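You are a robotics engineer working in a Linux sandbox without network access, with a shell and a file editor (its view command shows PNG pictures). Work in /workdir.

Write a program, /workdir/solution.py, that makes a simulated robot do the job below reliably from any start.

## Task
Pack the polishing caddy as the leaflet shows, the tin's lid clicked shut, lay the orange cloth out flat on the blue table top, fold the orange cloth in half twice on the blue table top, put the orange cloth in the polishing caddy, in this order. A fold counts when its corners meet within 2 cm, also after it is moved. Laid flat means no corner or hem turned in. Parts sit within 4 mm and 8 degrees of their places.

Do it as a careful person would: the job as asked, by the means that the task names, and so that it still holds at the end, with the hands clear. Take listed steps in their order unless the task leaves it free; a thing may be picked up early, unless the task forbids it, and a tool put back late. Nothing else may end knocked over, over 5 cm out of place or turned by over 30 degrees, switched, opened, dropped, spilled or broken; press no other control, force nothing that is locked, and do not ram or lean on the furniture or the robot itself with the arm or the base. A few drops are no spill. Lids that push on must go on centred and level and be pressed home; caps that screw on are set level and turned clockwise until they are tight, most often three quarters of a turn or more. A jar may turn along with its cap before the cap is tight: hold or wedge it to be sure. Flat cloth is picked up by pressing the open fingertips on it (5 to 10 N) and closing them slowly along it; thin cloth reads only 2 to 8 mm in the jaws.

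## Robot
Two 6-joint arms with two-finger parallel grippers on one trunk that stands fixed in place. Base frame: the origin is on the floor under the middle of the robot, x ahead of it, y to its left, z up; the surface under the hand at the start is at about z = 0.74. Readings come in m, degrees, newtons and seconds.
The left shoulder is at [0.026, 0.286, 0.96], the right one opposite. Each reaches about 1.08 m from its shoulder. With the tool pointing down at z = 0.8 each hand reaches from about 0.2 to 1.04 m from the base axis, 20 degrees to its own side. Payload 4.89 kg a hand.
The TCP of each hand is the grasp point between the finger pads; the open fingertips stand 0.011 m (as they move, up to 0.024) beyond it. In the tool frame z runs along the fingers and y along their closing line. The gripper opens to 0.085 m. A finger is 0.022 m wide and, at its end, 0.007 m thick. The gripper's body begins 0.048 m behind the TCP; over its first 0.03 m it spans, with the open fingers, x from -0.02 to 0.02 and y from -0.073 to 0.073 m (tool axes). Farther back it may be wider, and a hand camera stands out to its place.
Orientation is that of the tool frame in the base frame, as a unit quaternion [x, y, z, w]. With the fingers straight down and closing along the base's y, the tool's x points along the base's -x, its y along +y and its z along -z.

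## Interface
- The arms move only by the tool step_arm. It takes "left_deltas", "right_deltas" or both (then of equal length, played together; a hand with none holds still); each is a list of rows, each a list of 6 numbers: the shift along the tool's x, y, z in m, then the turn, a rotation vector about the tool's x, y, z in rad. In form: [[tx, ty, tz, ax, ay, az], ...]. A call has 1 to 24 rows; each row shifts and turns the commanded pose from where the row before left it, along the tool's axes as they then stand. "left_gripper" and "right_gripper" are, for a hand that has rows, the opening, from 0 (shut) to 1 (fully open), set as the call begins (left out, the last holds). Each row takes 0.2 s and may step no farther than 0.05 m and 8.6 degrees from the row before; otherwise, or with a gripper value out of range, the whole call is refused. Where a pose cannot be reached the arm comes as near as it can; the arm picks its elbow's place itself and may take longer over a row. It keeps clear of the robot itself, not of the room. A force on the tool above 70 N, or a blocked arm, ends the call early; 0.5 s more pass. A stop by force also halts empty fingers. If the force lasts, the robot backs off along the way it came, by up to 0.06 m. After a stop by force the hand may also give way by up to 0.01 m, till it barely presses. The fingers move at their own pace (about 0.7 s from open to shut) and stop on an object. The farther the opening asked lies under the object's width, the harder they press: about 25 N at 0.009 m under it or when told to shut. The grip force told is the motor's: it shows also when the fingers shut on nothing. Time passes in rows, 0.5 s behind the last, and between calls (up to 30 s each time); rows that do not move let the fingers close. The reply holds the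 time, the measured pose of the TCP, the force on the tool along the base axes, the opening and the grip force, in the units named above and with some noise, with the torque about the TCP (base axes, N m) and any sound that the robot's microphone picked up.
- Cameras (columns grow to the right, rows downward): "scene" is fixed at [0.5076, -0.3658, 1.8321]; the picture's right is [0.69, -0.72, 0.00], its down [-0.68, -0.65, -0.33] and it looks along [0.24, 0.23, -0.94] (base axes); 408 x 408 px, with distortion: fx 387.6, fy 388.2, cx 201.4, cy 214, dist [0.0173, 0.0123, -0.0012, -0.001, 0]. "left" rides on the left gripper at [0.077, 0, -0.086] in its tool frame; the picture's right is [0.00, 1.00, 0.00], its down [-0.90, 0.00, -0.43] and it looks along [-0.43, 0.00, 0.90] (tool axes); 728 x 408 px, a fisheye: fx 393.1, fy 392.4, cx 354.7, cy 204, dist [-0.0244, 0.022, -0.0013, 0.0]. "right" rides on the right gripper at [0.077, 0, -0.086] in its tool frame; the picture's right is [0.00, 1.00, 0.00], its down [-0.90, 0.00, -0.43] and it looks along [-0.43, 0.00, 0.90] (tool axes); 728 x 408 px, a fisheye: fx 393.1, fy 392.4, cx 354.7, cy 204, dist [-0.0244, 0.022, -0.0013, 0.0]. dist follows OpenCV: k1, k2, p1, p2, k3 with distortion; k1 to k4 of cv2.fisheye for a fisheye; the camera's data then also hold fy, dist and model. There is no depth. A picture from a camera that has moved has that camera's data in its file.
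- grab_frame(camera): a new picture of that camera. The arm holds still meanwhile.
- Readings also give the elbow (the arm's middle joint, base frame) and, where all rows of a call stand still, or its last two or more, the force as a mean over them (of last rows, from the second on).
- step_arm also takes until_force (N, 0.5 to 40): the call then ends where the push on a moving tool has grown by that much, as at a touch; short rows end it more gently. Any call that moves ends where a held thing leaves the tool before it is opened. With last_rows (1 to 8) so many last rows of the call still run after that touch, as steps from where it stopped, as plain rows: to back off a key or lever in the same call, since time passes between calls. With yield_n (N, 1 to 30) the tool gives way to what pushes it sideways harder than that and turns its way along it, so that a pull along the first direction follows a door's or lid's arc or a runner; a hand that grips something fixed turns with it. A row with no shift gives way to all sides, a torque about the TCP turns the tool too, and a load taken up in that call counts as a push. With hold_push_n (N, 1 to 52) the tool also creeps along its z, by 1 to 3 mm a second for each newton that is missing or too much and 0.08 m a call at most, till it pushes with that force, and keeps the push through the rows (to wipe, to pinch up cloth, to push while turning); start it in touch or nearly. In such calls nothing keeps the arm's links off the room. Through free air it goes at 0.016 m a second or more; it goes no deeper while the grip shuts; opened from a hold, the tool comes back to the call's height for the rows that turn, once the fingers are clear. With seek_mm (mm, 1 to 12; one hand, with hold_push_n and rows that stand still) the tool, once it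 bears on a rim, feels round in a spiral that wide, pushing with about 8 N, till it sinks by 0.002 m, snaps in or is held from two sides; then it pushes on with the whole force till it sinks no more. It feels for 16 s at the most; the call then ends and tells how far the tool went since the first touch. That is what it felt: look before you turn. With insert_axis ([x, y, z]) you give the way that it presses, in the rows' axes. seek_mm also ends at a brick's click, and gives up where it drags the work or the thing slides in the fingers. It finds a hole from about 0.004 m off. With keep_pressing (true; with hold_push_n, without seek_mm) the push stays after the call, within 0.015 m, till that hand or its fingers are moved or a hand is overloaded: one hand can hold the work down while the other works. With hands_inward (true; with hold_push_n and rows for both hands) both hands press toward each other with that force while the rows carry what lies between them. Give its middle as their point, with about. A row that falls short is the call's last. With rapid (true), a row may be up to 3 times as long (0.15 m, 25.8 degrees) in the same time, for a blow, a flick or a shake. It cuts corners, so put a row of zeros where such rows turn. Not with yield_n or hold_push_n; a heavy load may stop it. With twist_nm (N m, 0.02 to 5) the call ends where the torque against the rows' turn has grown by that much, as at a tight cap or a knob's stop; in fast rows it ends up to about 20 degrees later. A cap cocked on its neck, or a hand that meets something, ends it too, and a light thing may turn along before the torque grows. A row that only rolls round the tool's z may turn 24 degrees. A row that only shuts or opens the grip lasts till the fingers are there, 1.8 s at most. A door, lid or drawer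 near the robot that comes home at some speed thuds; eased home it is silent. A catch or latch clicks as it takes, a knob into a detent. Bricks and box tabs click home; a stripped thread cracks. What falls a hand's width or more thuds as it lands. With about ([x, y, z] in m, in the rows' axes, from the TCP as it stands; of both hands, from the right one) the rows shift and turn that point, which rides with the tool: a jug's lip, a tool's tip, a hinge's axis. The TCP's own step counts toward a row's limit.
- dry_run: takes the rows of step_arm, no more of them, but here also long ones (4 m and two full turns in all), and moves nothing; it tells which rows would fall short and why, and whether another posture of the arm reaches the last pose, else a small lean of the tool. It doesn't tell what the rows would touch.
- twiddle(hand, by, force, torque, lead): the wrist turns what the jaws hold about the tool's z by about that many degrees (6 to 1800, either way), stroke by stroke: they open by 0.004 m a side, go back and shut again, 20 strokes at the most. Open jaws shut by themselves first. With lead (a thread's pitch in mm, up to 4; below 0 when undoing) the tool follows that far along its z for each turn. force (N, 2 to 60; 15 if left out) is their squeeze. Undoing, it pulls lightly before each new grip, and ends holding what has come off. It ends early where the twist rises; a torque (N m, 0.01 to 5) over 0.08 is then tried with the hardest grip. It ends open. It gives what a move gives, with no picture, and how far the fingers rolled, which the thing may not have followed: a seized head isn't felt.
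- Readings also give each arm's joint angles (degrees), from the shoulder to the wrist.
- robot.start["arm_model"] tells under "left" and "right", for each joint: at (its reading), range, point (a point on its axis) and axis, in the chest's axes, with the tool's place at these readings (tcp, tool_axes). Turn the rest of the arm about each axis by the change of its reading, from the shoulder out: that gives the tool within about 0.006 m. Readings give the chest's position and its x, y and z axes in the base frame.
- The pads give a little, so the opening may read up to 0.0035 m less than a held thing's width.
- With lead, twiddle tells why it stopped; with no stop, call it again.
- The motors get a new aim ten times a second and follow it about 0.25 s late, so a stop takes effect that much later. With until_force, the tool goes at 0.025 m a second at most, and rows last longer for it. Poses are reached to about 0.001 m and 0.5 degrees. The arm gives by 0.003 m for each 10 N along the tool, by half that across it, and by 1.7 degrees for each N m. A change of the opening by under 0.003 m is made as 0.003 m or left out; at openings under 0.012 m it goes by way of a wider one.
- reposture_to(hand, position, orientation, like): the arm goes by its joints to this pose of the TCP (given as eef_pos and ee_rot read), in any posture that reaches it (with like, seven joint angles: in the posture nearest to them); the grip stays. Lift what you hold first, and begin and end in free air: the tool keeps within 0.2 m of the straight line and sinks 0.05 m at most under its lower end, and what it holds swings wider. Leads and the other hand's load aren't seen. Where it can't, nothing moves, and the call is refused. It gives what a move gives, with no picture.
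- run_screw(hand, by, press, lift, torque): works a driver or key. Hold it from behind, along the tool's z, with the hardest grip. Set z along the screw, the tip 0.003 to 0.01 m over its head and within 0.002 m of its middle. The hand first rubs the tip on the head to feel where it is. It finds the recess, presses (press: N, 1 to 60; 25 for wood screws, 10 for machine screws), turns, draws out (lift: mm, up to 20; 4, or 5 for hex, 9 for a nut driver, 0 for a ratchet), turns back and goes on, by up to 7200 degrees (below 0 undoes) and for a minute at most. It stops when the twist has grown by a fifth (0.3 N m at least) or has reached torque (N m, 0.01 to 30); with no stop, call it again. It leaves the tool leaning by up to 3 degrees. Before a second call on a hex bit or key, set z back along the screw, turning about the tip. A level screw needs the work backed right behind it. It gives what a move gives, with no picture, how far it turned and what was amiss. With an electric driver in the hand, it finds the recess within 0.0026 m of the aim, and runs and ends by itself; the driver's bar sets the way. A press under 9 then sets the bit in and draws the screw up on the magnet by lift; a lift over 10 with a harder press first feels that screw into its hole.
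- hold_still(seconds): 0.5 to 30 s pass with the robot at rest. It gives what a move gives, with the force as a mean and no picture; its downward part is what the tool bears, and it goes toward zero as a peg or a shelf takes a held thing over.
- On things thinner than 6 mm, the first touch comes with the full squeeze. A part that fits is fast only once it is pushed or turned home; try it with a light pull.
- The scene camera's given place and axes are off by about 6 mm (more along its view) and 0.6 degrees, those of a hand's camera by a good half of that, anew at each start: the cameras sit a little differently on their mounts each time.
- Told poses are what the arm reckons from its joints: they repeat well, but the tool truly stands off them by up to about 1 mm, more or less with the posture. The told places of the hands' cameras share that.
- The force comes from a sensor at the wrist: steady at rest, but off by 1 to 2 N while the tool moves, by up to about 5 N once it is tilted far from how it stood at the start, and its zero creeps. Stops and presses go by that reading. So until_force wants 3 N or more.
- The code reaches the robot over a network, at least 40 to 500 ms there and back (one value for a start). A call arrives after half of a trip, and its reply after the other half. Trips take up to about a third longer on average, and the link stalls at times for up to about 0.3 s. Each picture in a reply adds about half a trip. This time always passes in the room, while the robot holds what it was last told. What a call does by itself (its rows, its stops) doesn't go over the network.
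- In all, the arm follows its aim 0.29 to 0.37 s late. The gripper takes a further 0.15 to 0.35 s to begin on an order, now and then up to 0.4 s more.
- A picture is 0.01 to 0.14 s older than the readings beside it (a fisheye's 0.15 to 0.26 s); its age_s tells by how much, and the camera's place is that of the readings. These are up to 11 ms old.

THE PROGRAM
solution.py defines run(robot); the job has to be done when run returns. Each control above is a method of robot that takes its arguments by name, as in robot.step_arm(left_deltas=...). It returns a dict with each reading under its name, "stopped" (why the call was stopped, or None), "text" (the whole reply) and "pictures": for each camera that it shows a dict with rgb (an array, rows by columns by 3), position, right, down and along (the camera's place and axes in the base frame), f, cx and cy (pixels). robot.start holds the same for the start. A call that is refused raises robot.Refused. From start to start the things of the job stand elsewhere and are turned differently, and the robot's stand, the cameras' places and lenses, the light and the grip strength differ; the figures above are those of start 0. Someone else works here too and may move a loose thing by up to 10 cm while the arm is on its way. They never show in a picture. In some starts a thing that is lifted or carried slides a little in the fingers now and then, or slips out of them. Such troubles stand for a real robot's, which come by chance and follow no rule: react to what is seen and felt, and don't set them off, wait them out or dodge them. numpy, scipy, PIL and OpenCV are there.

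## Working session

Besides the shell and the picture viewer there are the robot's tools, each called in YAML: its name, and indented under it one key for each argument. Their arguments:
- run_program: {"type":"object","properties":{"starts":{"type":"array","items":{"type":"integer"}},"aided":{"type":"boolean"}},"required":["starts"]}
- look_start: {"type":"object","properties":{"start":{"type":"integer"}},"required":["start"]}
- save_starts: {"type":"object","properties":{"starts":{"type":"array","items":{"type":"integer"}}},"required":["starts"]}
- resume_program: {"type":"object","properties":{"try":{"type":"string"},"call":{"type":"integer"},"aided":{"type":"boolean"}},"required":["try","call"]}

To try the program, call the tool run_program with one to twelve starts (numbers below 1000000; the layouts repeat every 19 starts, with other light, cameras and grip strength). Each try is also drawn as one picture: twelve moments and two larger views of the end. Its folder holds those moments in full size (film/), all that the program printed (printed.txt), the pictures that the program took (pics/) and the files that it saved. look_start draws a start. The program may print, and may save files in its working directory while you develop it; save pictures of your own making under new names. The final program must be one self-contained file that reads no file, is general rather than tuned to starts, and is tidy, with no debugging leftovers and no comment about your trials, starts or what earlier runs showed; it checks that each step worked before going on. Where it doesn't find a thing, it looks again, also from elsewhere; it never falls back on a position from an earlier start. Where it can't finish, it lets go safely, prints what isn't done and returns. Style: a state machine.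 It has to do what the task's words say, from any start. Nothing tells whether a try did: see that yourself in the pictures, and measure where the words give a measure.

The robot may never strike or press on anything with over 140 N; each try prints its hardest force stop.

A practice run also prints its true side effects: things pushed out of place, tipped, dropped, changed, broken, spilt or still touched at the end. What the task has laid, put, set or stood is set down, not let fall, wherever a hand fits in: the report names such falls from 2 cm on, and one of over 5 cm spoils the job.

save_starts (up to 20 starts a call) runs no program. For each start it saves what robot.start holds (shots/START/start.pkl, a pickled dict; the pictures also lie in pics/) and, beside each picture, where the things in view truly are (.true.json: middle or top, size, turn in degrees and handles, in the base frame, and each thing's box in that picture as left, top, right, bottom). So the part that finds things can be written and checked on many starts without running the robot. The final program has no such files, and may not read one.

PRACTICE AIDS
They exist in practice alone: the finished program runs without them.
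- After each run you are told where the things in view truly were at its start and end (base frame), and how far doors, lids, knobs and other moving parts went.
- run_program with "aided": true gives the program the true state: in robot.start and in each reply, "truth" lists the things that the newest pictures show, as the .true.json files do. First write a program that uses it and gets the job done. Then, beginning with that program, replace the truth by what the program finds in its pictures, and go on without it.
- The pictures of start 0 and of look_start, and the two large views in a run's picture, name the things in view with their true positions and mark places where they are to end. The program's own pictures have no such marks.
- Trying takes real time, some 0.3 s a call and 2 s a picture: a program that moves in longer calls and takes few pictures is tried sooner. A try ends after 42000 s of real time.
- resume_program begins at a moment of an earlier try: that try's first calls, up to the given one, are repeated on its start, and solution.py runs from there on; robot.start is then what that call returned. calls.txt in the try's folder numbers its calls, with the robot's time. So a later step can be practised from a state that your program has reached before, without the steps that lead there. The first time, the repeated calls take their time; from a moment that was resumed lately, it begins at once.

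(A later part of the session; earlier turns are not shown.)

```bash
cd /workdir && ls && wc -l src/*.py && cat src/folding.py
```

```text
__pycache__
an.py
an10.py
an2.py
an3.py
an4.py
an5.py
an6.py
an7.py
an8.py
an9.py
build.sh
dev
mk.py
mont.py
pics
runs
shots
show.sh
solution.py
src
start0
sum.sh
tmp
tools_sheet.py
tools_tab.py
   32 src/cloth0.py
  159 src/finders.py
  378 src/folding.py
   84 src/job.py
  274 src/motion.py
   36 src/pack.py
  360 src/packing.py
  155 src/scene.py
  286 src/vision.py
 1764 total


# ---------------------------------------------------------------- the cloth's shapes and the hands' paths

SHEET, STRIP, PACKET = range(3)   # the cloth after no, one and two folds
SIZES = {SHEET: (CLOTH, CLOTH, 0.016), STRIP: (CLOTH, CLOTH / 2, 0.028), PACKET: (CLOTH / 2, CLOTH / 2, 0.036)}
BEARING, TILT = 84, 55            # how a hand comes along the table's edge to what hangs over it
OFF_EDGE, DIP = 0.0175, 0.031     # how far before that edge its fingertips are, and how far they first dip
WIDEST_STRIP = 0.169              # a strip that is wider on average has hems that do not meet
FOUR_PLIES = 0.0036               # the least that the jaws read on the packet's four plies
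Clamp = namedtuple("Clamp", "tip middle diagonal length roll")      # where and how the packet's open corner is held


def sides(corners):
    return np.roll(corners, -1, 0) - corners


def has_shape(cloth, shape):
    """Whether the outline is a rectangle of the size that the cloth has after that many folds."""
    length, width, slack = SIZES[shape]
    errors = np.r_[np.sort(norm(sides(cloth.corners))) - [width, width, length, length],
                   norm(cloth.corners[:2] - cloth.corners[2:]) - np.hypot(length, width)]
    return abs(errors).max() < slack and abs(cloth.area - length * width) < slack * (length + width)


def hems(corners):
    """The sides of an outline that look most like a whole hem: as long as one, and square at both ends."""
    runs = sides(corners)
    ways = runs / norm(runs)[:, None]
    slant = abs((ways * np.roll(ways, 1, 0)).sum(1))
    cost = abs(norm(runs) - CLOTH) / 0.03 + 3 * (slant + np.roll(slant, -1)) + 2 * (corners + runs / 2)[:, 0]
    return [(corners[k], corners[k] + runs[k]) for k in np.argsort(cost) if cost[k] < cost.min() + 1]


def strip_ends(corners):
    """The near end and the far end of the strip, each from right to left."""
    return [end[np.argsort(end[:, 1])] for end in np.split(corners[np.argsort(corners[:, 0])], 2)]


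def lay_curve(length, drag, rest, count):
    """How a hand lays down cloth that hangs this long: the share still to go, the distance from the end, the height."""
    return [(s, drag * s ** 3 + length * s ** 2, rest + (length + 0.004 - rest) * s) for s in np.linspace(1, 0, count)]


def slanted(tip, bearing, tilt, yaw):
    """The shut fingertips at tip, pointing along bearing and tilted that far from straight down."""
    return pose_at(tip, yaw, toward(bearing) * tilt, TIP)


def tip_of(pose):
    return placed(Z * TIP, pose)


def pointing(pose):
    return unit(flat(axes(pose)[:, 2]))


def parted(pose, opening):
    """The pose at which the lower fingertip, at this opening, stands where it does in the shut pose."""
    _, line, along = axes(pose).T
    return shifted(pose, line * np.sign(line[2]) * opening / 2 + along * (TIP - tip_reach(opening)))


def dipped(poses, opening, back=0.0):
    """Open hands with the lower finger under the level of the table top, and this far back from the cloth."""
    return {h: shifted(parted(pose, opening), -Z * DIP - pointing(pose) * back) for h, pose in poses.items()}


def page_turn(edge, near, far, last_tilt):
    """Waypoints on which both hands carry the strip's overhanging end over to its far end."""
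    along, waypoints = unit((far - near).sum(0)), [{} for _ in range(25)]
    across = np.cross(Z, along)
    for hand, side, corner, goal in zip(("right", "left"), (1, -1), near, far):
        start = np.array([edge - OFF_EDGE, corner[1] + side * 0.018, TABLE + 0.008])
        beyond, inset = (start - goal) @ along + CLOTH + 0.004, (start - corner) @ across - 0.004 * (side > 0)
        end = at(goal - along * beyond + across * inset, TABLE + 0.014)
        for waypoint, t in zip(waypoints, np.linspace(0, 1, len(waypoints))):
            bearing = side * (BEARING + (180 - 2 * BEARING) * t)
            share = 0.25 * (1 - np.cos(np.pi * t)) + 0.5 * t
            tip = start + (end - start) * share + Z * 0.1 * (share / 0.36) ** 0.8 * abs((1 - share) / 0.64) ** 1.45
            waypoint[hand] = slanted(tip, bearing, TILT + (last_tilt - TILT) * t, bearing + 90 - side * 180 * t)
    return waypoints


def dangling(clamp, tip, angle, bend, tilt):
    """The waypoint of the hand that holds the packet's corner, turned by angle and bent down along the diagonal."""
    yaw = BEARING + clamp.roll
    frame = turn(angle) @ spin(np.cross(Z, clamp.diagonal) * bend) @ axes(slanted(tip, BEARING, tilt, yaw))
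    return {"right": pose_of(tip, frame, yaw + angle, TIP)}


class Pinches:
    """Two pinches on the cloth that move as if they sat on one bar."""

    def __init__(self, poses):
        self.middle = at(np.mean([tip_of(pose) for pose in poses.values()], 0), TABLE + 0.002)
        self.places = {h: (flat(tip_of(pose) - self.middle), pose[3]) for h, pose in poses.items()}

    def at(self, middle, angle=0.0, lean=(0.0, 0.0), left_lean=None):
        leans = {"right": lean, "left": lean if left_lean is None else left_lean}
        return {h: pose_at(middle + turn(angle) @ place, yaw + angle, leans[h], TIP) for h, (place, yaw) in self.places.items()}


# ---------------------------------------------------------------- folding

class Folding(Worker):
    """The steps that lay the cloth flat, fold it twice and put it in the tray."""

    def __init__(self, robot):
        super().__init__(robot)
        self.shape = None         # the shape that the cloth was last given
        self.open_corner = None   # where the packet's four free corners lie
        self.clamp = self.angle = None
        self.spreads, self.bite = 0, 0.022

    # -------- planning

    def roomiest(self, options, waypoints_of, opening, *but, enough=0.012):
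        """The first option whose waypoints have room to spare, or else the one with the most room."""
        best = (-np.inf, None)
        for option in options:
            room = self.margin(waypoints_of(option), opening, *but)
            if room > enough:
                return option
            best = max(best, (room, option), key=lambda pair: pair[0])
        if best[0] < -0.01:
            raise Trouble("there is no room to handle the cloth")
        return best[1]

    def leftmost(self, farthest):
        """The y up to which other things take up the table, as far out as this x."""
        posts = self.scene.posts("cloth")
        posts = posts[posts[:, 0] < farthest]
        return np.max(posts[:, 1] + posts[:, 2], initial=-0.5)

    def lay_path(self, clamp, angle, first_tilt, last_tilt):
        """Waypoints that lay the hanging packet along a diagonal of the tray; the last one is clear of it."""
        way = turn(angle) @ clamp.diagonal
        end = on_caddy(self.scene.caddy, [0, TRAY, TABLE]) + turn(angle) @ flat(clamp.tip - clamp.middle) + way * 0.006
        return [dangling(clamp, end + way * ahead + Z * height, angle, 15 * share, last_tilt + (first_tilt - last_tilt) * share)
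                for share, ahead, height in lay_curve(clamp.length, 0.035, 0.022, 15) + [(0.0, -self.bite - 0.014, 0.034)]]

    def plan_lay(self, clamps):
        """Of the ways to hold the packet and the tray's four corners, the handiest; it should not hang by the bottles."""
        def cost(option):
            clamp, angle, _, last_tilt = option
            by_bottles = abs(wrap(heading(clamp.diagonal) + angle - self.scene.caddy[2] - 45)) < 45
            return abs(angle + 45) + 5 * (40 - last_tilt) + 20 * (clamp.roll > 0) + 200 * by_bottles

        angles = wrap(self.scene.caddy[2] + np.arange(45, 360, 90) - heading(clamps[0].diagonal) + 70) - 70
        options = [(clamp, angle, *tilts) for clamp, angle, tilts in product(clamps, angles, ((55, 40), (40, 25), (40, 12)))]
        return self.roomiest(sorted(options, key=cost), lambda option: self.lay_path(*option)[::3], 0.022, "caddy", enough=0.006)

    # -------- handling

    def pinch(self, points, line, yaw, opening, force):
        """Presses both hands' open fingertips on the cloth, shuts them along the line and lifts a little."""
        arms, yaw = self.arms, yaw + wrap(heading(line) - 90 - yaw, 180)
        poses = {h: pose_at(at(point, TABLE + 0.005), yaw, back=tip_reach(opening)) for h, point in points.items()}
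        self.hop({h: shifted(pose, Z * 0.02) for h, pose in poses.items()}, opening)
        zero = np.mean([arms.force(h)[2] for h in HANDS])
        arms.go(poses, step=0.01)
        arms.stay(HANDS, 4, hold_push_n=force + float(np.clip(zero, -2, 2)))
        arms.nudge(HANDS, Z * (TIP - tip_reach(opening)) / 2, grip=0)
        arms.stay(HANDS, 2)
        pinches = Pinches({h: np.r_[arms.measured(h)[:3], poses[h][3:]] for h in HANDS})
        arms.nudge(HANDS, Z * 0.03, step=0.015)
        arms.rest()
        self.check_hold(*HANDS)
        return pinches

    def check_hold(self, *hands):
        if min(self.arms.width(h) for h in hands) < 0.001:
            raise Trouble("the fingers did not get the cloth")

    def release(self, inward, away):
        """Opens the pinches toward the cloth, so that the outer fingers stay where they are, and backs away."""
        arms = self.arms
        lines = {h: axes(arms.aim[h])[:, 1] * np.sign(axes(arms.aim[h])[:, 1] @ inward) for h in HANDS}
        arms.move(*[{h: shifted(arms.aim[h], lines[h] * 0.005 * k) for h in HANDS} for k in (1, 2, 3, 3, 3)], grip=0.03)
        arms.go(*[{h: shifted(arms.aim[h], Z * up - inward * out) for h in HANDS}
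                  for out, up in ((away, 0.02), (away + 0.01, 0.06))], step=0.015)
        arms.go({h: raised(arms.aim[h], CRUISE) for h in HANDS})

    def slide(self, poses, opening, **options):
        """Presses the left fingertips lightly on the cloth at the first pose and takes it along through the others."""
        arms = self.arms
        self.hop({"left": shifted(poses[0], Z * 0.025)}, opening)
        arms.go({"left": shifted(poses[0], Z * 0.012)})
        arms.rest()
        push = float(max(1.0, 4 + arms.force("left")[2]))
        arms.move({"left": shifted(poses[0], -Z * 0.006)}, until_force=3, step=0.004)
        arms.stay(["left"], 2, hold_push_n=push)
        level = arms.aim["left"][2] - poses[0][2]
        arms.go(*[{"left": shifted(pose, Z * level)} for pose in poses[1:] + poses[-1:]], hold_push_n=push, **options)
        arms.nudge(["left"], Z * 0.06, step=0.02)

    def clamp_overhang(self, poses, opening, back):
        """Slips the lower fingers under cloth that hangs over the table's edge, lifts it and shuts the upper ones on it."""
        arms = self.arms
        self.hop(dipped(poses, opening, back), opening)
        arms.go(dipped(poses, opening), step=0.012)
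        arms.go({h: parted(pose, opening) for h, pose in poses.items()}, step=0.008)
        for width in (0.042, 0.026, 0.013, 0.0):
            arms.go({h: parted(pose, max(width, 0.003)) for h, pose in poses.items()}, grip=width)
        arms.stay(poses, 2)
        self.check_hold(*poses)

    def unclamp(self, hands, opening):
        self.arms.move(*[{h: parted(self.arms.aim[h], opening) for h in hands}] * 2, grip=opening)

    # -------- states

    def inspect_cloth(self, middle=None, height=0.46, yaw=0):
        """Looks at the cloth and names the step that its shape and place call for."""
        scene = self.scene
        cloth = self.view_cloth(scene.cloth.corners.mean(0) if middle is None else middle, height, yaw)
        if scene.in_tray(cloth.corners.mean(0), 0.0):
            return "check_all"
        if has_shape(cloth, SHEET):
            self.shape = SHEET
            return "fold_once"
        if self.shape is None or not has_shape(cloth, self.shape):
            return "spread"
        if self.shape == STRIP:
            if cloth.area > WIDEST_STRIP * CLOTH:
                return "spread"
            near, far = strip_ends(cloth.corners)
            ready = abs(scene.edge - 0.02 - near[:, 0].mean()) < 0.011 and abs(heading((far - near).sum(0))) < 4
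            return "fold_again" if ready else "pull_strip"
        self.open_corner = cloth.corners[np.argmin(norm(cloth.corners - self.open_corner))]
        askew = wrap(heading(self.open_corner - cloth.corners.mean(0)) + 150)
        return "take_packet" if abs(scene.edge - 0.03 - self.open_corner[0]) < 0.011 and abs(askew) < 22 else "swing_packet"

    def spread(self):
        """Takes both ends of a hem, lets the cloth hang from them and lays it out, far side first."""
        arms, scene, choices = self.arms, self.scene, hems(self.scene.cloth.corners)
        if self.spreads >= 5:
            return None
        if self.shape == STRIP:
            choices = [min(choices, key=lambda hem: hem[0][1] + hem[1][1])]
        hem, self.shape = choices[self.spreads % len(choices)], None
        self.spreads += 1
        inward = np.cross(Z, unit(hem[1] - hem[0]))
        right, left = sorted(hem, key=lambda corner: corner[1] + 0.2 * corner[0])
        along, length = unit(left - right), CLOTH - 0.036
        points = {"right": right + along * 0.015 + inward * 0.012, "left": left - along * 0.015 + inward * 0.012}
        pinches, angle = self.pinch(points, inward, 0, 0.04, 6), wrap(90 - heading(along))
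        x = max(scene.edge + 0.03, 0.45) + 0.032
        end = np.array([x, max(0.08, self.leftmost(x + 0.34) + 0.2), TABLE])
        up = at(np.minimum(pinches.middle + inward * 0.07, [0.66, 1, 1]), TABLE + 0.27)
        hang = end + (X + Z) * (length + 0.03)
        arms.go(*[pinches.at(up + (hang - up) * t, angle * (0.15 + 0.85 * t), X * 28 * t) for t in np.linspace(0, 1, 13)], step=0.03)
        self.check_hold(*HANDS)
        arms.go(*[pinches.at(end + X * ahead + Z * height, angle, X * 28)
                  for _, ahead, height in lay_curve(length, 0.03, 0.008, 18)], step=0.035)
        self.release(X, 0.03)
        return self.inspect_cloth(end + X * 0.13)

    def fold_once(self):
        """Lifts the cloth by its middle line, so that the halves hang together, and lays it down as a strip."""
        arms, scene, corners = self.arms, self.scene, self.scene.cloth.corners
        a, b, c, d = np.roll(corners, -np.argmin(corners @ (X + Y)), 0)
        along, length = unit(c + d - a - b), CLOTH / 2 - 0.025
        across = np.cross(along, Z)
        points = {"right": (a + b) / 2 + along * 0.015 - across * 0.004, "left": (c + d) / 2 - along * 0.015 - across * 0.002}
        pinches, angle = self.pinch(points, across, 90, 0.05, 8), -heading(along)
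        x = max(scene.edge + 0.03, 0.40) + 0.16
        end = np.array([x, max(0.04, self.leftmost(x + 0.2) + 0.13) - 0.042 + length, TABLE])
        arms.go(pinches.at(pinches.middle + Z * (length + 0.04)), step=0.025)
        arms.go(pinches.at(end - Y * (length + 0.06) + Z * (length + 0.035), angle, -Y * 16), step=0.025)
        arms.rest()
        self.check_hold(*HANDS)
        arms.go(*[pinches.at(end - Y * ahead + Z * height, angle, -Y * (33 - 17 * share), -Y * (55 - 39 * share))
                  for share, ahead, height in lay_curve(length, 0.04, 0.012, 14)], step=0.025)
        self.release(-Y, 0.01)
        self.shape = STRIP
        return self.inspect_cloth(end - Y * 0.06, 0.34, 90)

    def pull_strip(self):
        """Slides the strip till its near end hangs over the table's edge, where both hands have room."""
        edge, (near, far) = self.scene.edge, strip_ends(self.scene.cloth.corners)
        along = unit((far - near).sum(0))

        def turning(lane):
            return page_turn(edge, *strip_ends(rectangle(edge - 0.02, edge - 0.02 + CLOTH, lane, lane + CLOTH / 2, TABLE)), 50)[::2]

        lane = self.roomiest(max(0.13, 0.56 - edge) + np.arange(0, 0.121, 0.02), turning, 0.018)
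        goal = np.array([edge + 0.13, lane + CLOTH / 4, TABLE + 0.003])
        self.slide([pose_at(at(near.mean(0) + along * 0.15, goal[2]), heading(along), back=tip_reach(FULL)),
                    pose_at(goal, back=tip_reach(FULL))], FULL, step=0.012)
        return self.inspect_cloth(goal, 0.34, 90)

    def fold_again(self):
        """Clamps both plies of the overhanging end from either side and turns it over like a page."""
        arms, edge, (near, far) = self.arms, self.scene.edge, strip_ends(self.scene.cloth.corners)
        tilt = self.roomiest((50, 45, 40), lambda tilt: page_turn(edge, near, far, tilt)[::2], 0.018)
        first, *rest = page_turn(edge, near, far, tilt)
        self.clamp_overhang(first, 0.066, 0.045)
        arms.go(*rest, angle=8.5)
        self.unclamp(HANDS, 0.018)
        arms.go({h: shifted(arms.aim[h], -pointing(arms.aim[h]) * 0.042) for h in HANDS}, step=0.012)
        arms.nudge(HANDS, Z * 0.09)
        self.shape, self.open_corner = PACKET, far[0]
        return self.inspect_cloth(far.mean(0) - X * CLOTH / 4, 0.34, 90)

    def swing_packet(self):
        """With one fingertip, turns the packet and brings its open corner over the table's edge."""
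        edge, corner = self.scene.edge, self.open_corner
        out = unit(corner - self.scene.cloth.corners.mean(0))
        angle, pivot = wrap(-150 - heading(out)), corner - out * 0.15
        finger = at(corner - out * max(0.052, 1.2 * (edge + 0.01 - corner[0])), TABLE + 0.005)
        turned = pivot + turn(angle) @ (corner - pivot)
        shift = X * (edge - 0.03 - turned[0]) + Y * max(0.0, max(0.15, 0.58 - edge) - turned[1])
        yaw = wrap(heading(out) + 90 + angle / 2, 180) - angle / 2
        self.slide([pose_at(pivot + turn(angle * t) @ (finger - pivot) + shift * t ** 3, yaw + angle * t, back=TIP)
                    for t in np.linspace(0, 1, 19)], 0.0, angle=8.5)
        self.open_corner = turned + shift
        return self.inspect_cloth(self.open_corner - toward(-150) * 0.11, 0.34, 0)

    def take_packet(self):
        """Clamps all four free corners at once, deeper if the jaws read too thin for that, and lifts the packet by them."""
        arms, corner = self.arms, self.open_corner
        diagonal = unit(self.scene.cloth.corners.mean(0) - corner)
        tip, middle = np.array([self.scene.edge - OFF_EDGE, corner[1] + self.bite, TABLE + 0.006]), corner + diagonal * 0.111
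        length = (middle - tip) @ diagonal + 0.111
        clamp = self.plan_lay([Clamp(tip, middle, diagonal, length, roll) for roll in (-90, 90)])[0]
        tilt = self.roomiest((55, 50, 45), lambda tilt: [dipped(dangling(clamp, tip, 0, 0, tilt), 0.068, 0.055)], 0.068)
        self.park("left")
        poses = dangling(clamp, tip, 0, 0, tilt)
        self.clamp_overhang(poses, 0.068, 0.031 + self.bite)
        if arms.width("right") < FOUR_PLIES and self.bite < 0.035:
            self.unclamp(["right"], 0.068)
            arms.go(dipped(poses, 0.068), dipped(poses, 0.068, 0.031 + self.bite), step=0.012)
            self.bite += 0.008
            return self.inspect_cloth(middle, 0.34, 0)
        arms.go(*[dangling(clamp, tip + diagonal * length * 0.7 * t * t + Z * (length + 0.06) * t, 0, 15 * t, tilt + (TILT - tilt) * t)
                  for t in np.linspace(0, 1, 10)[1:]])
        self.check_hold("right")
        self.clamp, self.angle = clamp, 0.0
        return "carry_packet"

    def carry_packet(self):
        """Carries the packet over the tray; the other hand then looks whether the caddy is still there."""
        arms, scene, clamp = self.arms, self.scene, self.clamp
        plan = self.plan_lay([clamp])
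        angle, tilt, z = plan[1] - self.angle, plan[2], TABLE + clamp.length + 0.13
        start, end = at(tip_of(arms.aim["right"]), z), at(tip_of(self.lay_path(*plan)[0]["right"]), z)
        middle = np.minimum((start + end) / 2, [0.68, 1, 2])
        arms.go(*[dangling(clamp, (1 - t) ** 2 * start + 2 * t * (1 - t) * middle + t * t * (end + unit(middle - end) * 0.03),
                           self.angle + angle * t, 15, TILT + (tilt - TILT) * t - 25 * np.sin(np.pi * t) * (abs(angle) > 100))
                  for t in np.linspace(0, 1, 12)])
        self.angle, before = plan[1], scene.caddy
        for yaw in (-90, -60):
            self.hop({"left": overlook(before, 0.55, yaw, 35)})
            view = self.look("left")
            view.hide(placed(hand_points(0.0), arms.aim["right"]))
            view.hide_colour("cloth")
            if scene.update_caddy([view]):
                break
        self.park("left")
        return "lay_packet" if norm((scene.caddy - before) * [1, 1, 0.002]) < 0.012 else "carry_packet"

    def lay_packet(self):
        """Lays the packet in the tray, and draws the lower finger out along the diagonal."""
        arms, plan = self.arms, self.plan_lay([self.clamp])
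        if abs(plan[1] - self.angle) > 20:
            return "carry_packet"
        first, *rest, out = self.lay_path(*plan)
        arms.go({"right": shifted(first["right"], Z * 0.035)})
        arms.rest()
        self.check_hold("right")
        arms.go(first, *rest, step=0.025)
        self.unclamp(["right"], 0.022)
        pose = parted(out["right"], 0.022)
        arms.go({"right": pose}, step=0.008)
        arms.go({"right": arms.reach["right"].nearest(np.r_[pose[:3] + Z * 0.08, pose[3], pose[4:] * 0.6])}, step=0.02)
        return "check_all"
```

```bash
cd /workdir && cat src/job.py
```

```text
# ---------------------------------------------------------------- the whole job

MOST_STEPS, MOST_TROUBLES = 90, 10


class Job(Packing, Folding):
    """The state machine: each state is a method that returns the name of the next one, or None at the end."""

    def __init__(self, robot):
        super().__init__(robot)
        self.troubles, self.checks, self.stowed = 0, 0, False

    def let_everything_go(self):
        """Lowers what the hands hold till it rests, opens them and takes them up."""
        arms = self.arms
        for hand in HANDS:
            if self.grip is not None and hand == self.plan.hand or 0.001 < arms.width(hand) < 0.012:
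                arms.nudge([hand], Z * min(0.0, TABLE + 0.012 - tip_of(arms.aim[hand])[2]), until_force=4, step=0.02)
        self.grip = None
        for hand in HANDS:
            arms.stay([hand], grip=min(FULL, arms.width(hand) + 0.025))
        for hand in HANDS:
            arms.move({hand: raised(arms.aim[hand], CRUISE)}, step=0.025)

    def recover(self):
        """Frees the hands after a step has failed, so that the work can go on from a new look at the table."""
        self.arms.rest()
        if self.grip is not None and not self.still_holding():
            self.scene.parts.pop(self.name)
            self.grip = None
        if self.grip is not None and self.troubles % 3:
            return "set_down"
        self.let_everything_go()
        return "survey"

    def check_all(self):
        """Looks into the caddy, from more sides if need be, to see that everything is in its place."""
        scene, views, seen = self.scene, [], {TIN}
        self.checks += 1
        self.park("left")
        for yaw in (0, 70, -70):
            self.hop({"right": overlook(scene.caddy, 0.34, yaw)})
            views.append(self.look("right"))
            bare = copy(views[-1])
            bare.hide_colour("cloth")
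            scene.update_caddy([bare])
            seen |= {name for name in PARTS if name not in seen and sure(fit_seat(views[-1:], scene.caddy, name), 0.65)}
            cloth = find_cloth(views, scene.caddy)
            scene.cloth = cloth or scene.cloth
            self.stowed = bool(cloth and has_shape(cloth, PACKET) and scene.in_tray(cloth.corners, 0.012))
            if self.stowed and len(seen) == len(PARTS):
                break
        scene.packed = [name for name in scene.packed if name in seen]
        return "fetch" if scene.loose() and self.checks < 3 else None

    def undone(self):
        tasks = {f"the {name} is not in its place": name in self.scene.packed for name in PARTS}
        tasks.update({"the cloth is not laid flat": self.shape is not None, "the cloth is not folded twice": self.shape == PACKET,
                      "the cloth does not lie folded in the caddy": self.stowed})
        return [task for task, done in tasks.items() if not done]

    def run(self):
        state = "survey"
        for _ in range(MOST_STEPS):
            try:
                state = getattr(self, state)()
            except Exception as trouble:
                print(f"{state} failed: {trouble}")
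                state, self.troubles = "recover", self.troubles + 1
            if state is None or self.troubles > MOST_TROUBLES:
                break
        try:
            if state is not None:
                self.let_everything_go()
            self.park(*HANDS)
        except (Trouble, self.robot.Refused) as trouble:
            print(f"The hands are not parked: {trouble}")
        print("Not done: " + "; ".join(self.undone()) + "." if self.undone() else "The job is done.")


def run(robot):
    Job(robot).run()
```

```bash
cd /workdir && cat src/scene.py src/finders.py
```

```text
# ---------------------------------------------------------------- what is where

class Scene:
    """What is known of the things on the table."""

    def __init__(self):
        self.edge = self.caddy = self.cloth = None
        self.leaflet = np.zeros((0, 4))
        self.parts, self.packed = {}, []

    def loose(self):
        return [name for name in PARTS if name not in self.packed]

    def support(self, point):
        """The height at which a thing would stand at this point."""
        x, y, _ = flat(point - self.caddy) @ turn(self.caddy[2])
        if abs(x) < 0.11 and abs(y) < 0.14:
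            return FLOOR if y < 0.07 else BLOCK
        return TABLE + 0.004 * (cv2.pointPolygonTest(self.cloth.corners[:, :2].astype(np.float32), tuple(point[:2]), False) > 0)

    def in_seat(self, name):
        place = self.parts.get(name, NOTHING)
        return abs(place.origin - seat(self.caddy, name)).max() < 0.0048 and upright(place)

    def place_caddy(self, found):
        self.caddy = at(found.origin, heading(found.frame[:, 0]))
        self.parts.update({name: Fit(seat(self.caddy, name), np.eye(3), 0, 0) for name in self.packed})

    def update_caddy(self, views):
        """Takes the caddy's place from these pictures. False if they do not show it."""
        for view, name in product(views, self.packed):
            view.hide(body(name, self.parts[name]))
        found = NOTHING if self.caddy is None else fit_caddy(views, self.caddy, self.packed)
        if not sure(found, 0.66):
            found = find_caddy(views, self.edge, self.packed, self.caddy)
        if sure(found):
            self.place_caddy(found)
        return sure(found)

    def update_part(self, views, name):
        """Takes a loose part's place from these pictures. False if they do not show it."""
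        searches = [(lambda: fit_seat(views, self.caddy, name), 0.48, name == self.loose()[0]),
                    (lambda: refit(views, name, self.parts[name]), 0.72, name in self.parts),
                    (lambda: find_part(views, name, self), 0.6, True)]
        for search, share, fitting in searches:
            found = search() if fitting else NOTHING
            if sure(found, share):
                self.parts[name] = found
                return True
        return False

    def tray_rim(self):
        return outline(on_caddy(self.caddy, rectangle(-0.1075, 0.1075, -0.138, 0.0685, RIM)), 0.006)

    def in_tray(self, points, slack):
        offsets = (points - on_caddy(self.caddy, [0, TRAY, 0])) @ turn(self.caddy[2])
        return (abs(offsets[..., :2]) < np.add([0.105, 0.101], slack)).all()

    def posts(self, *but):
        """Everything that the hands keep clear of, but for the things named."""
        rows = [self.leaflet]
        for name, place in self.parts.items():
            if name not in but:
                radius, axis = PARTS[name].width / 2, place.frame[:, 2]
                line = np.linspace(place.origin, place.origin + axis * PARTS[name].height, 5)
                rows.append(as_posts(line + Z * radius * norm(axis[:2]), radius))
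        if "caddy" not in but:
            block = outline(on_caddy(self.caddy, rectangle(-0.105, 0.105, 0.075, 0.135, BLOCK - 0.002)))
            rows += [as_posts(self.tray_rim(), 0.002), as_posts(block, 0.005)]
        if "cloth" not in but:
            rows.append(as_posts(outline(self.cloth.corners + Z * 0.003), 0.003))
        return np.vstack(rows)

    def bare_spots(self, name, room):
        """Places on the table with this much room around them, those on the part's way to its well first."""
        posts, found = self.posts(name), []
        for spot in box_points(self.edge + np.arange(0.06, 0.37, 0.03), np.arange(-0.45, 0.46, 0.03), [TABLE]):
            gap = clearance(spot[None], posts)
            if gap > room and self.support(spot) == TABLE:
                way = norm(spot - self.parts[name].origin) + norm(spot - seat(self.caddy, name))
                found.append((way + 0.01 / min(gap - room + 0.02, 0.06), spot))
        return [spot for _, spot in sorted(found, key=lambda pair: pair[0])]


# ---------------------------------------------------------------- looking and getting about

OTHER = {"left": "right", "right": "left"}
PARK = {"left": pose_at([0.42, 0.58, 1.0]), "right": pose_at([0.50, -0.45, 1.0])}
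CRUISE = TABLE + 0.19             # a hand at this height passes over everything but the leaflet


def overlook(point, height, yaw, lean=0):
    """The pose at which a hand's camera, this far from a point of the table, has it in the middle of its free view."""
    pose = leaning(at(point, TABLE), yaw, lean)
    return shifted(pose, -axes(pose) @ [0.077 - 0.34 * height, 0, height - 0.086])


class Worker:
    """What all the steps share."""

    def __init__(self, robot):
        self.robot, self.arms, self.scene = robot, Arms(robot), Scene()
        self.cameras = {}         # for each hand, its camera's mount and gains

    def look(self, hand, hide=True):
        self.arms.rest()
        view = View(self.robot.grab_frame(camera=hand)["pictures"][hand], **self.cameras.get(hand, {}))
        if hide:
            view.hide_fingers(self.arms.measured(hand), self.arms.width(hand))
        return view

    def gap(self, hand, pose, hull, posts):
        """Room between the posts and the hand with its wrist, and between the table and the wrist."""
        wrist = self.arms.reach[hand].wrist_points(pose)
        near = posts[norm(posts[:, :2] - pose[:2]) < 0.5]
        over_table = np.maximum(wrist[:, 2] - TABLE, self.scene.edge - wrist[:, 0])
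        return min(clearance(np.vstack([placed(hull, pose), wrist]), near), over_table.min())

    def margin(self, waypoints, opening, *but):
        """The least room or spare reach on the way through these waypoints."""
        hull, posts = hand_points(opening), self.scene.posts("cloth", *but)
        return min(min(self.arms.reach[h].spare(pose), self.gap(h, pose, hull, posts)) for w in waypoints for h, pose in w.items())

    def hop(self, goals, grip=FULL):
        """Takes empty hands up, across and down to new poses."""
        arms = self.arms
        above = lambda poses: {h: arms.reach[h].nearest(raised(pose, CRUISE)) for h, pose in poses.items()}
        low = {h: arms.aim[h] for h in goals if arms.aim[h][2] < CRUISE - 0.005}
        if low:
            arms.go(above(low))
        arms.go(above(goals), grip=grip)
        if any(pose[2] < CRUISE for pose in goals.values()):
            arms.go(goals, step=0.025)

    def park(self, *hands):
        away = [h for h in hands if norm(self.arms.aim[h] - PARK[h]) > 0.01]
        if away:
            self.hop({h: PARK[h] for h in away})

    def view_cloth(self, middle, height, yaw):
        """Finds the cloth with the left hand's camera, from more sides if some of it is out of sight."""
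        views = []
        self.park("right")
        for rise, twist in ((0.0, 0), (0.04, 0), (0.04, 60), (0.08, -60)):
            self.hop({"left": overlook(middle, min(height + rise, 0.5), yaw + twist)})
            views.append(self.look("left"))
            cloth = find_cloth(views, middle)
            if cloth and cloth.whole:
                self.scene.cloth = cloth
                return cloth
            if cloth:
                middle = cloth.corners.mean(0)
        raise Trouble("the cloth is not in sight")


# ---------------------------------------------------------------- finding things

def bottle(colour, radius, shoulder, neck_radius, neck, top):
    return [turned_piece([(radius, 0.001), (radius, shoulder), (neck_radius, neck)], colour),
            turned_piece([(0.009, neck), (0.009, top)], "pale")]


WAX = turned_piece([(0.0236, 0.0335)], "gold", False)
SHAPES = dict(zip(PARTS, (
    [turned_piece([(0.0272, 0.002), (0.0272, 0.016)], "gold"), turned_piece([(0.0275, 0.016), (0.0275, 0.033)], None), WAX],
    [turned_piece([(0.0277, 0.0), (0.0277, 0.012), (0.0265, 0.013)], "gold")],
    bottle("red", 0.019, 0.0685, 0.009, 0.081, 0.0945),
    bottle("purple", 0.0158, 0.0585, 0.0085, 0.0715, 0.0845),
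    bottle("teal", 0.013, 0.049, 0.0065, 0.0612, 0.0745))))
TWIN = {TIN: LID, LID: TIN}       # these two look alike from above
NOTHING = Fit(np.zeros(3), np.eye(3), 0.0, 0)
Cloth = namedtuple("Cloth", "corners area whole")       # corners run anticlockwise; whole: none of it is out of sight


def body(name, place):
    return place.origin + np.vstack([piece.points for piece in SHAPES[name]]) @ place.frame.T


def upright(place):
    return place.frame[2, 2] > 0.98


def sure(found, share=0.6):
    return found.share > share and found.count >= 15


def find_edge(views):
    """The x of the table's front edge, from cameras that stand over the table."""
    grid, votes = ground(0.2, 0.7, -0.5, 0.5, 0.002), 0
    xs = grid[0, :, 0]
    for view in views:
        top = view.sample(view.mask("table"), grid) > 0.5
        floor = view.sees(grid) & ~grow(top, 1)
        votes += (np.roll(top, -3, 1) & np.roll(floor, 3, 1)).sum(0) * (xs < view.origin[0] - 0.02)
    if votes.max() < 100:
        raise Trouble("the table's edge is not in sight")
    near = (votes > votes.max() / 2) & (abs(xs - xs[votes.argmax()]) < 0.012)
    return np.average(xs[near], weights=votes[near])


def find_leaflet(views, edge):
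    """Posts that stand for the leaflet, which leans back from its lower edge."""
    grid = ground(edge + 0.2, edge + 0.74, -0.58, 0.45, 0.005)
    paper = blobs(grow(grow(survey_map(views, "white", grid) > 0.6, 1), -1), 150)
    if not paper:
        return np.zeros((0, 4))
    corners = spots(grid, cv2.approxPolyDP(cv2.convexHull(cells(np.any(paper, 0)).astype(np.float32)), 2.0, True)[:, 0])
    a, b = max(zip(corners, np.roll(corners, -1, 0)), key=lambda side: side[0][1] - side[1][1])
    half = max(0.42 - norm(a - b) / 2, 0.21)
    sheet = [outline(rectangle(near, 0.19 - near, -half, half, z), 0.03) for near, z in ((0.0, 0.06), (0.03, 0.15), (0.06, 0.265))]
    return as_posts(np.vstack(sheet) @ turn(heading(a - b) - 90).T + (a + b) / 2, 0.01)


def fit_caddy(views, guess, packed, loose=0.004, spans=(8, 4, 2, 2)):
    boxes = [Piece(box_points([-0.11, 0.11], ys, [0.0, top - TABLE]), "shade", True)
             for ys, top in (([-0.1405, 0.0705], RIM), ([0.0705, 0.1405], BLOCK))]
    wells = [turned_piece([(part.width / 2 + 0.001, BLOCK - TABLE)], "shade", False, (part.well, WELL_ROW, 0.0))
             for name, part in PARTS.items() if name != LID and name not in packed]
    return fit(views, boxes + wells, at(guess, TABLE), turn(guess[2]), [loose, loose, 0, 0, 0, loose * 400], spans)


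def find_caddy(views, edge, packed, known=None):
    """Looks for a dark oblong on the table; its wells, or how it stood before, tell which end is which."""
    size, best = 0.006, (0, None)
    grid, around = ground(edge - 0.1, edge + 0.75, -0.9, 0.35, size, TABLE + 0.015), ground(-0.18, 0.181, -0.18, 0.181, size)
    dark = np.nan_to_num(survey_map(views, "black", grid) - survey_map(views, "table", grid)) * (grid[..., 0] > edge)
    for yaw in range(0, 180, 4):
        outside = (abs(around @ turn(yaw))[..., :2] - [0.11, 0.14]).max(-1)
        score = cv2.filter2D(dark, -1, np.where(outside < 0, 1.0, -1.0 * (outside < 0.025)), borderType=cv2.BORDER_CONSTANT)
        if score.max() > best[0]:
            best = score.max(), at(grid.reshape(-1, 3)[score.argmax()], yaw)
    if best[1] is None:
        return NOTHING
    guess = best[1]
    yaws = [guess[2], guess[2] - 180] if known is None else [known[2] + wrap(guess[2] - known[2], 180)]
    return max((fit_caddy(views, at(guess, yaw), packed, 0.008, (16, 8, 4, 2, 2)) for yaw in yaws), key=lambda found: found.count)


def sightings(views, name, edge):
    """Patches of the part's colour and about its size, as points at its height; the best seen come first."""
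    part, found = PARTS[name], []
    colour = "yellow" if name in TWIN else SHAPES[name][0].colour
    for view in views:
        for blob in blobs(grow(grow(grow(view.mask(colour) * view.clear > 0, -1), 5), -4), 120):
            points = view.on_plane(cells(blob)[::3], TABLE + min(part.height * 0.9, 0.035))
            middle = points.mean(0)
            area = blob.sum() * (norm(middle - view.origin) / view.focal[0]) ** 2
            if 0.3 < area / part.width ** 2 < 4 and edge < middle[0] < edge + 0.78 and abs(middle[1]) < 0.8:
                found.append((view, points))
    return sorted(found, key=lambda seen: norm(seen[1].mean(0) - seen[0].origin))


def refit(views, name, place, spans=(10, 5, 3, 2)):
    """Fits a part that should still be about where it was."""
    loose = [0.006, 0.006, 0, 0, 0, 0] if place.frame[2, 2] > 0.999 else [0.004, 0.004, 0.006, 8, 5, 0]
    return fit(views, SHAPES[name], place.origin, place.frame, loose, spans)


def fit_seat(views, caddy, name):
    """Fits what shows of a part in its well, or the lid on the tin, where it may sit askew."""
    goal, loose = seat(caddy, name), [0.003, 0.003, 0, 0, 0, 0]
    shape = [piece._replace(points=np.maximum(piece.points, [-1, -1, BLOCK - goal[2]])) for piece in SHAPES[name]]
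    if name == LID:
        loose[2:5] = 0.002, 3, 3
    found = fit(views, [WAX] if name == TIN else shape, goal, np.eye(3), loose, (8, 4, 3, 2))
    open_tin = name == LID and found.count < max(45, fit_seat(views, caddy, TIN).count)
    return NOTHING if open_tin or found.origin[2] < goal[2] - 0.004 else found


def guesses(view, points, name, floor, standing):
    """How a part may stand, or else lean or lie, given a patch of its colour."""
    part, pixels = PARTS[name], view.pixels(points)
    foot = at(view.on_plane(pixels, points[0, 2] + floor - TABLE).mean(0), floor)
    if standing:
        return [Fit(foot, np.eye(3), 0, 0)]
    points = view.on_plane(pixels, floor + part.width / 2)
    long = np.linalg.svd(points - points.mean(0), full_matrices=False)[2][0]
    return [Fit(points.mean(0) - way * part.height * 0.42, np.column_stack([Z, np.cross(way, Z), way]), 0, 0)
            for way in (long, -long) if name not in TWIN] + [Fit(foot + Z * 0.004, spin([3, 3, 0]), 0, 0)]


def find_part(views, name, scene):
    """Looks for a part by its colour and shape."""
    seen, best, twin = sightings(views, name, scene.edge), NOTHING, TWIN.get(name)
    for standing, (view, points) in product((True, False), seen[:10]):
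        if twin in scene.parts and norm(flat(points.mean(0) - scene.parts[twin].origin)) < 0.03:
            continue
        witnesses = [other for other, patch in seen if norm(patch.mean(0) - points.mean(0)) < 0.05][:3]
        attempt = lambda shape, guess: refit(witnesses, shape, refit([view], shape, guess, (16, 8, 4)), (5, 3, 2))
        for guess in guesses(view, points, name, scene.support(points.mean(0)), standing):
            found = attempt(name, guess)
            rests = TABLE - 0.008 < body(name, found)[:, 2].min() < RIM + 0.015
            if rests and not (standing and twin and attempt(twin, guess).count > found.count):
                best = max(best, found, key=lambda f: f.share * min(f.count, 40))
        if sure(best, 0.72):
            break
    return best


def find_cloth(views, middle, aside=0.34):
    """The largest four-sided figure inside the outline of the cloth that lies around middle."""
    size = 0.0015
    grid = ground(middle[0] - 0.34, middle[0] + 0.34, middle[1] - aside, middle[1] + aside, size, TABLE + 0.003)
    share = survey_map(views, "cloth", grid)
    found = blobs(grow(grow(share > 0.5, -1), 1), 3000)
    if not found:
        return None
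    rim = max(cv2.findContours(found[0].astype(np.uint8), cv2.RETR_EXTERNAL, cv2.CHAIN_APPROX_NONE)[0], key=len)
    hull = cv2.approxPolyDP(cv2.convexHull(rim), 0.7, True)[:, 0].astype(np.float32)
    best = max(combinations(hull, 4), key=lambda four: cv2.contourArea(np.array(four)), default=None)
    whole = not (grow(found[0], 3) & np.pad(np.isnan(share[1:-1, 1:-1]), 1, constant_values=True)).any()
    return best and Cloth(spots(grid, best), cv2.contourArea(rim) * size ** 2, whole)
```

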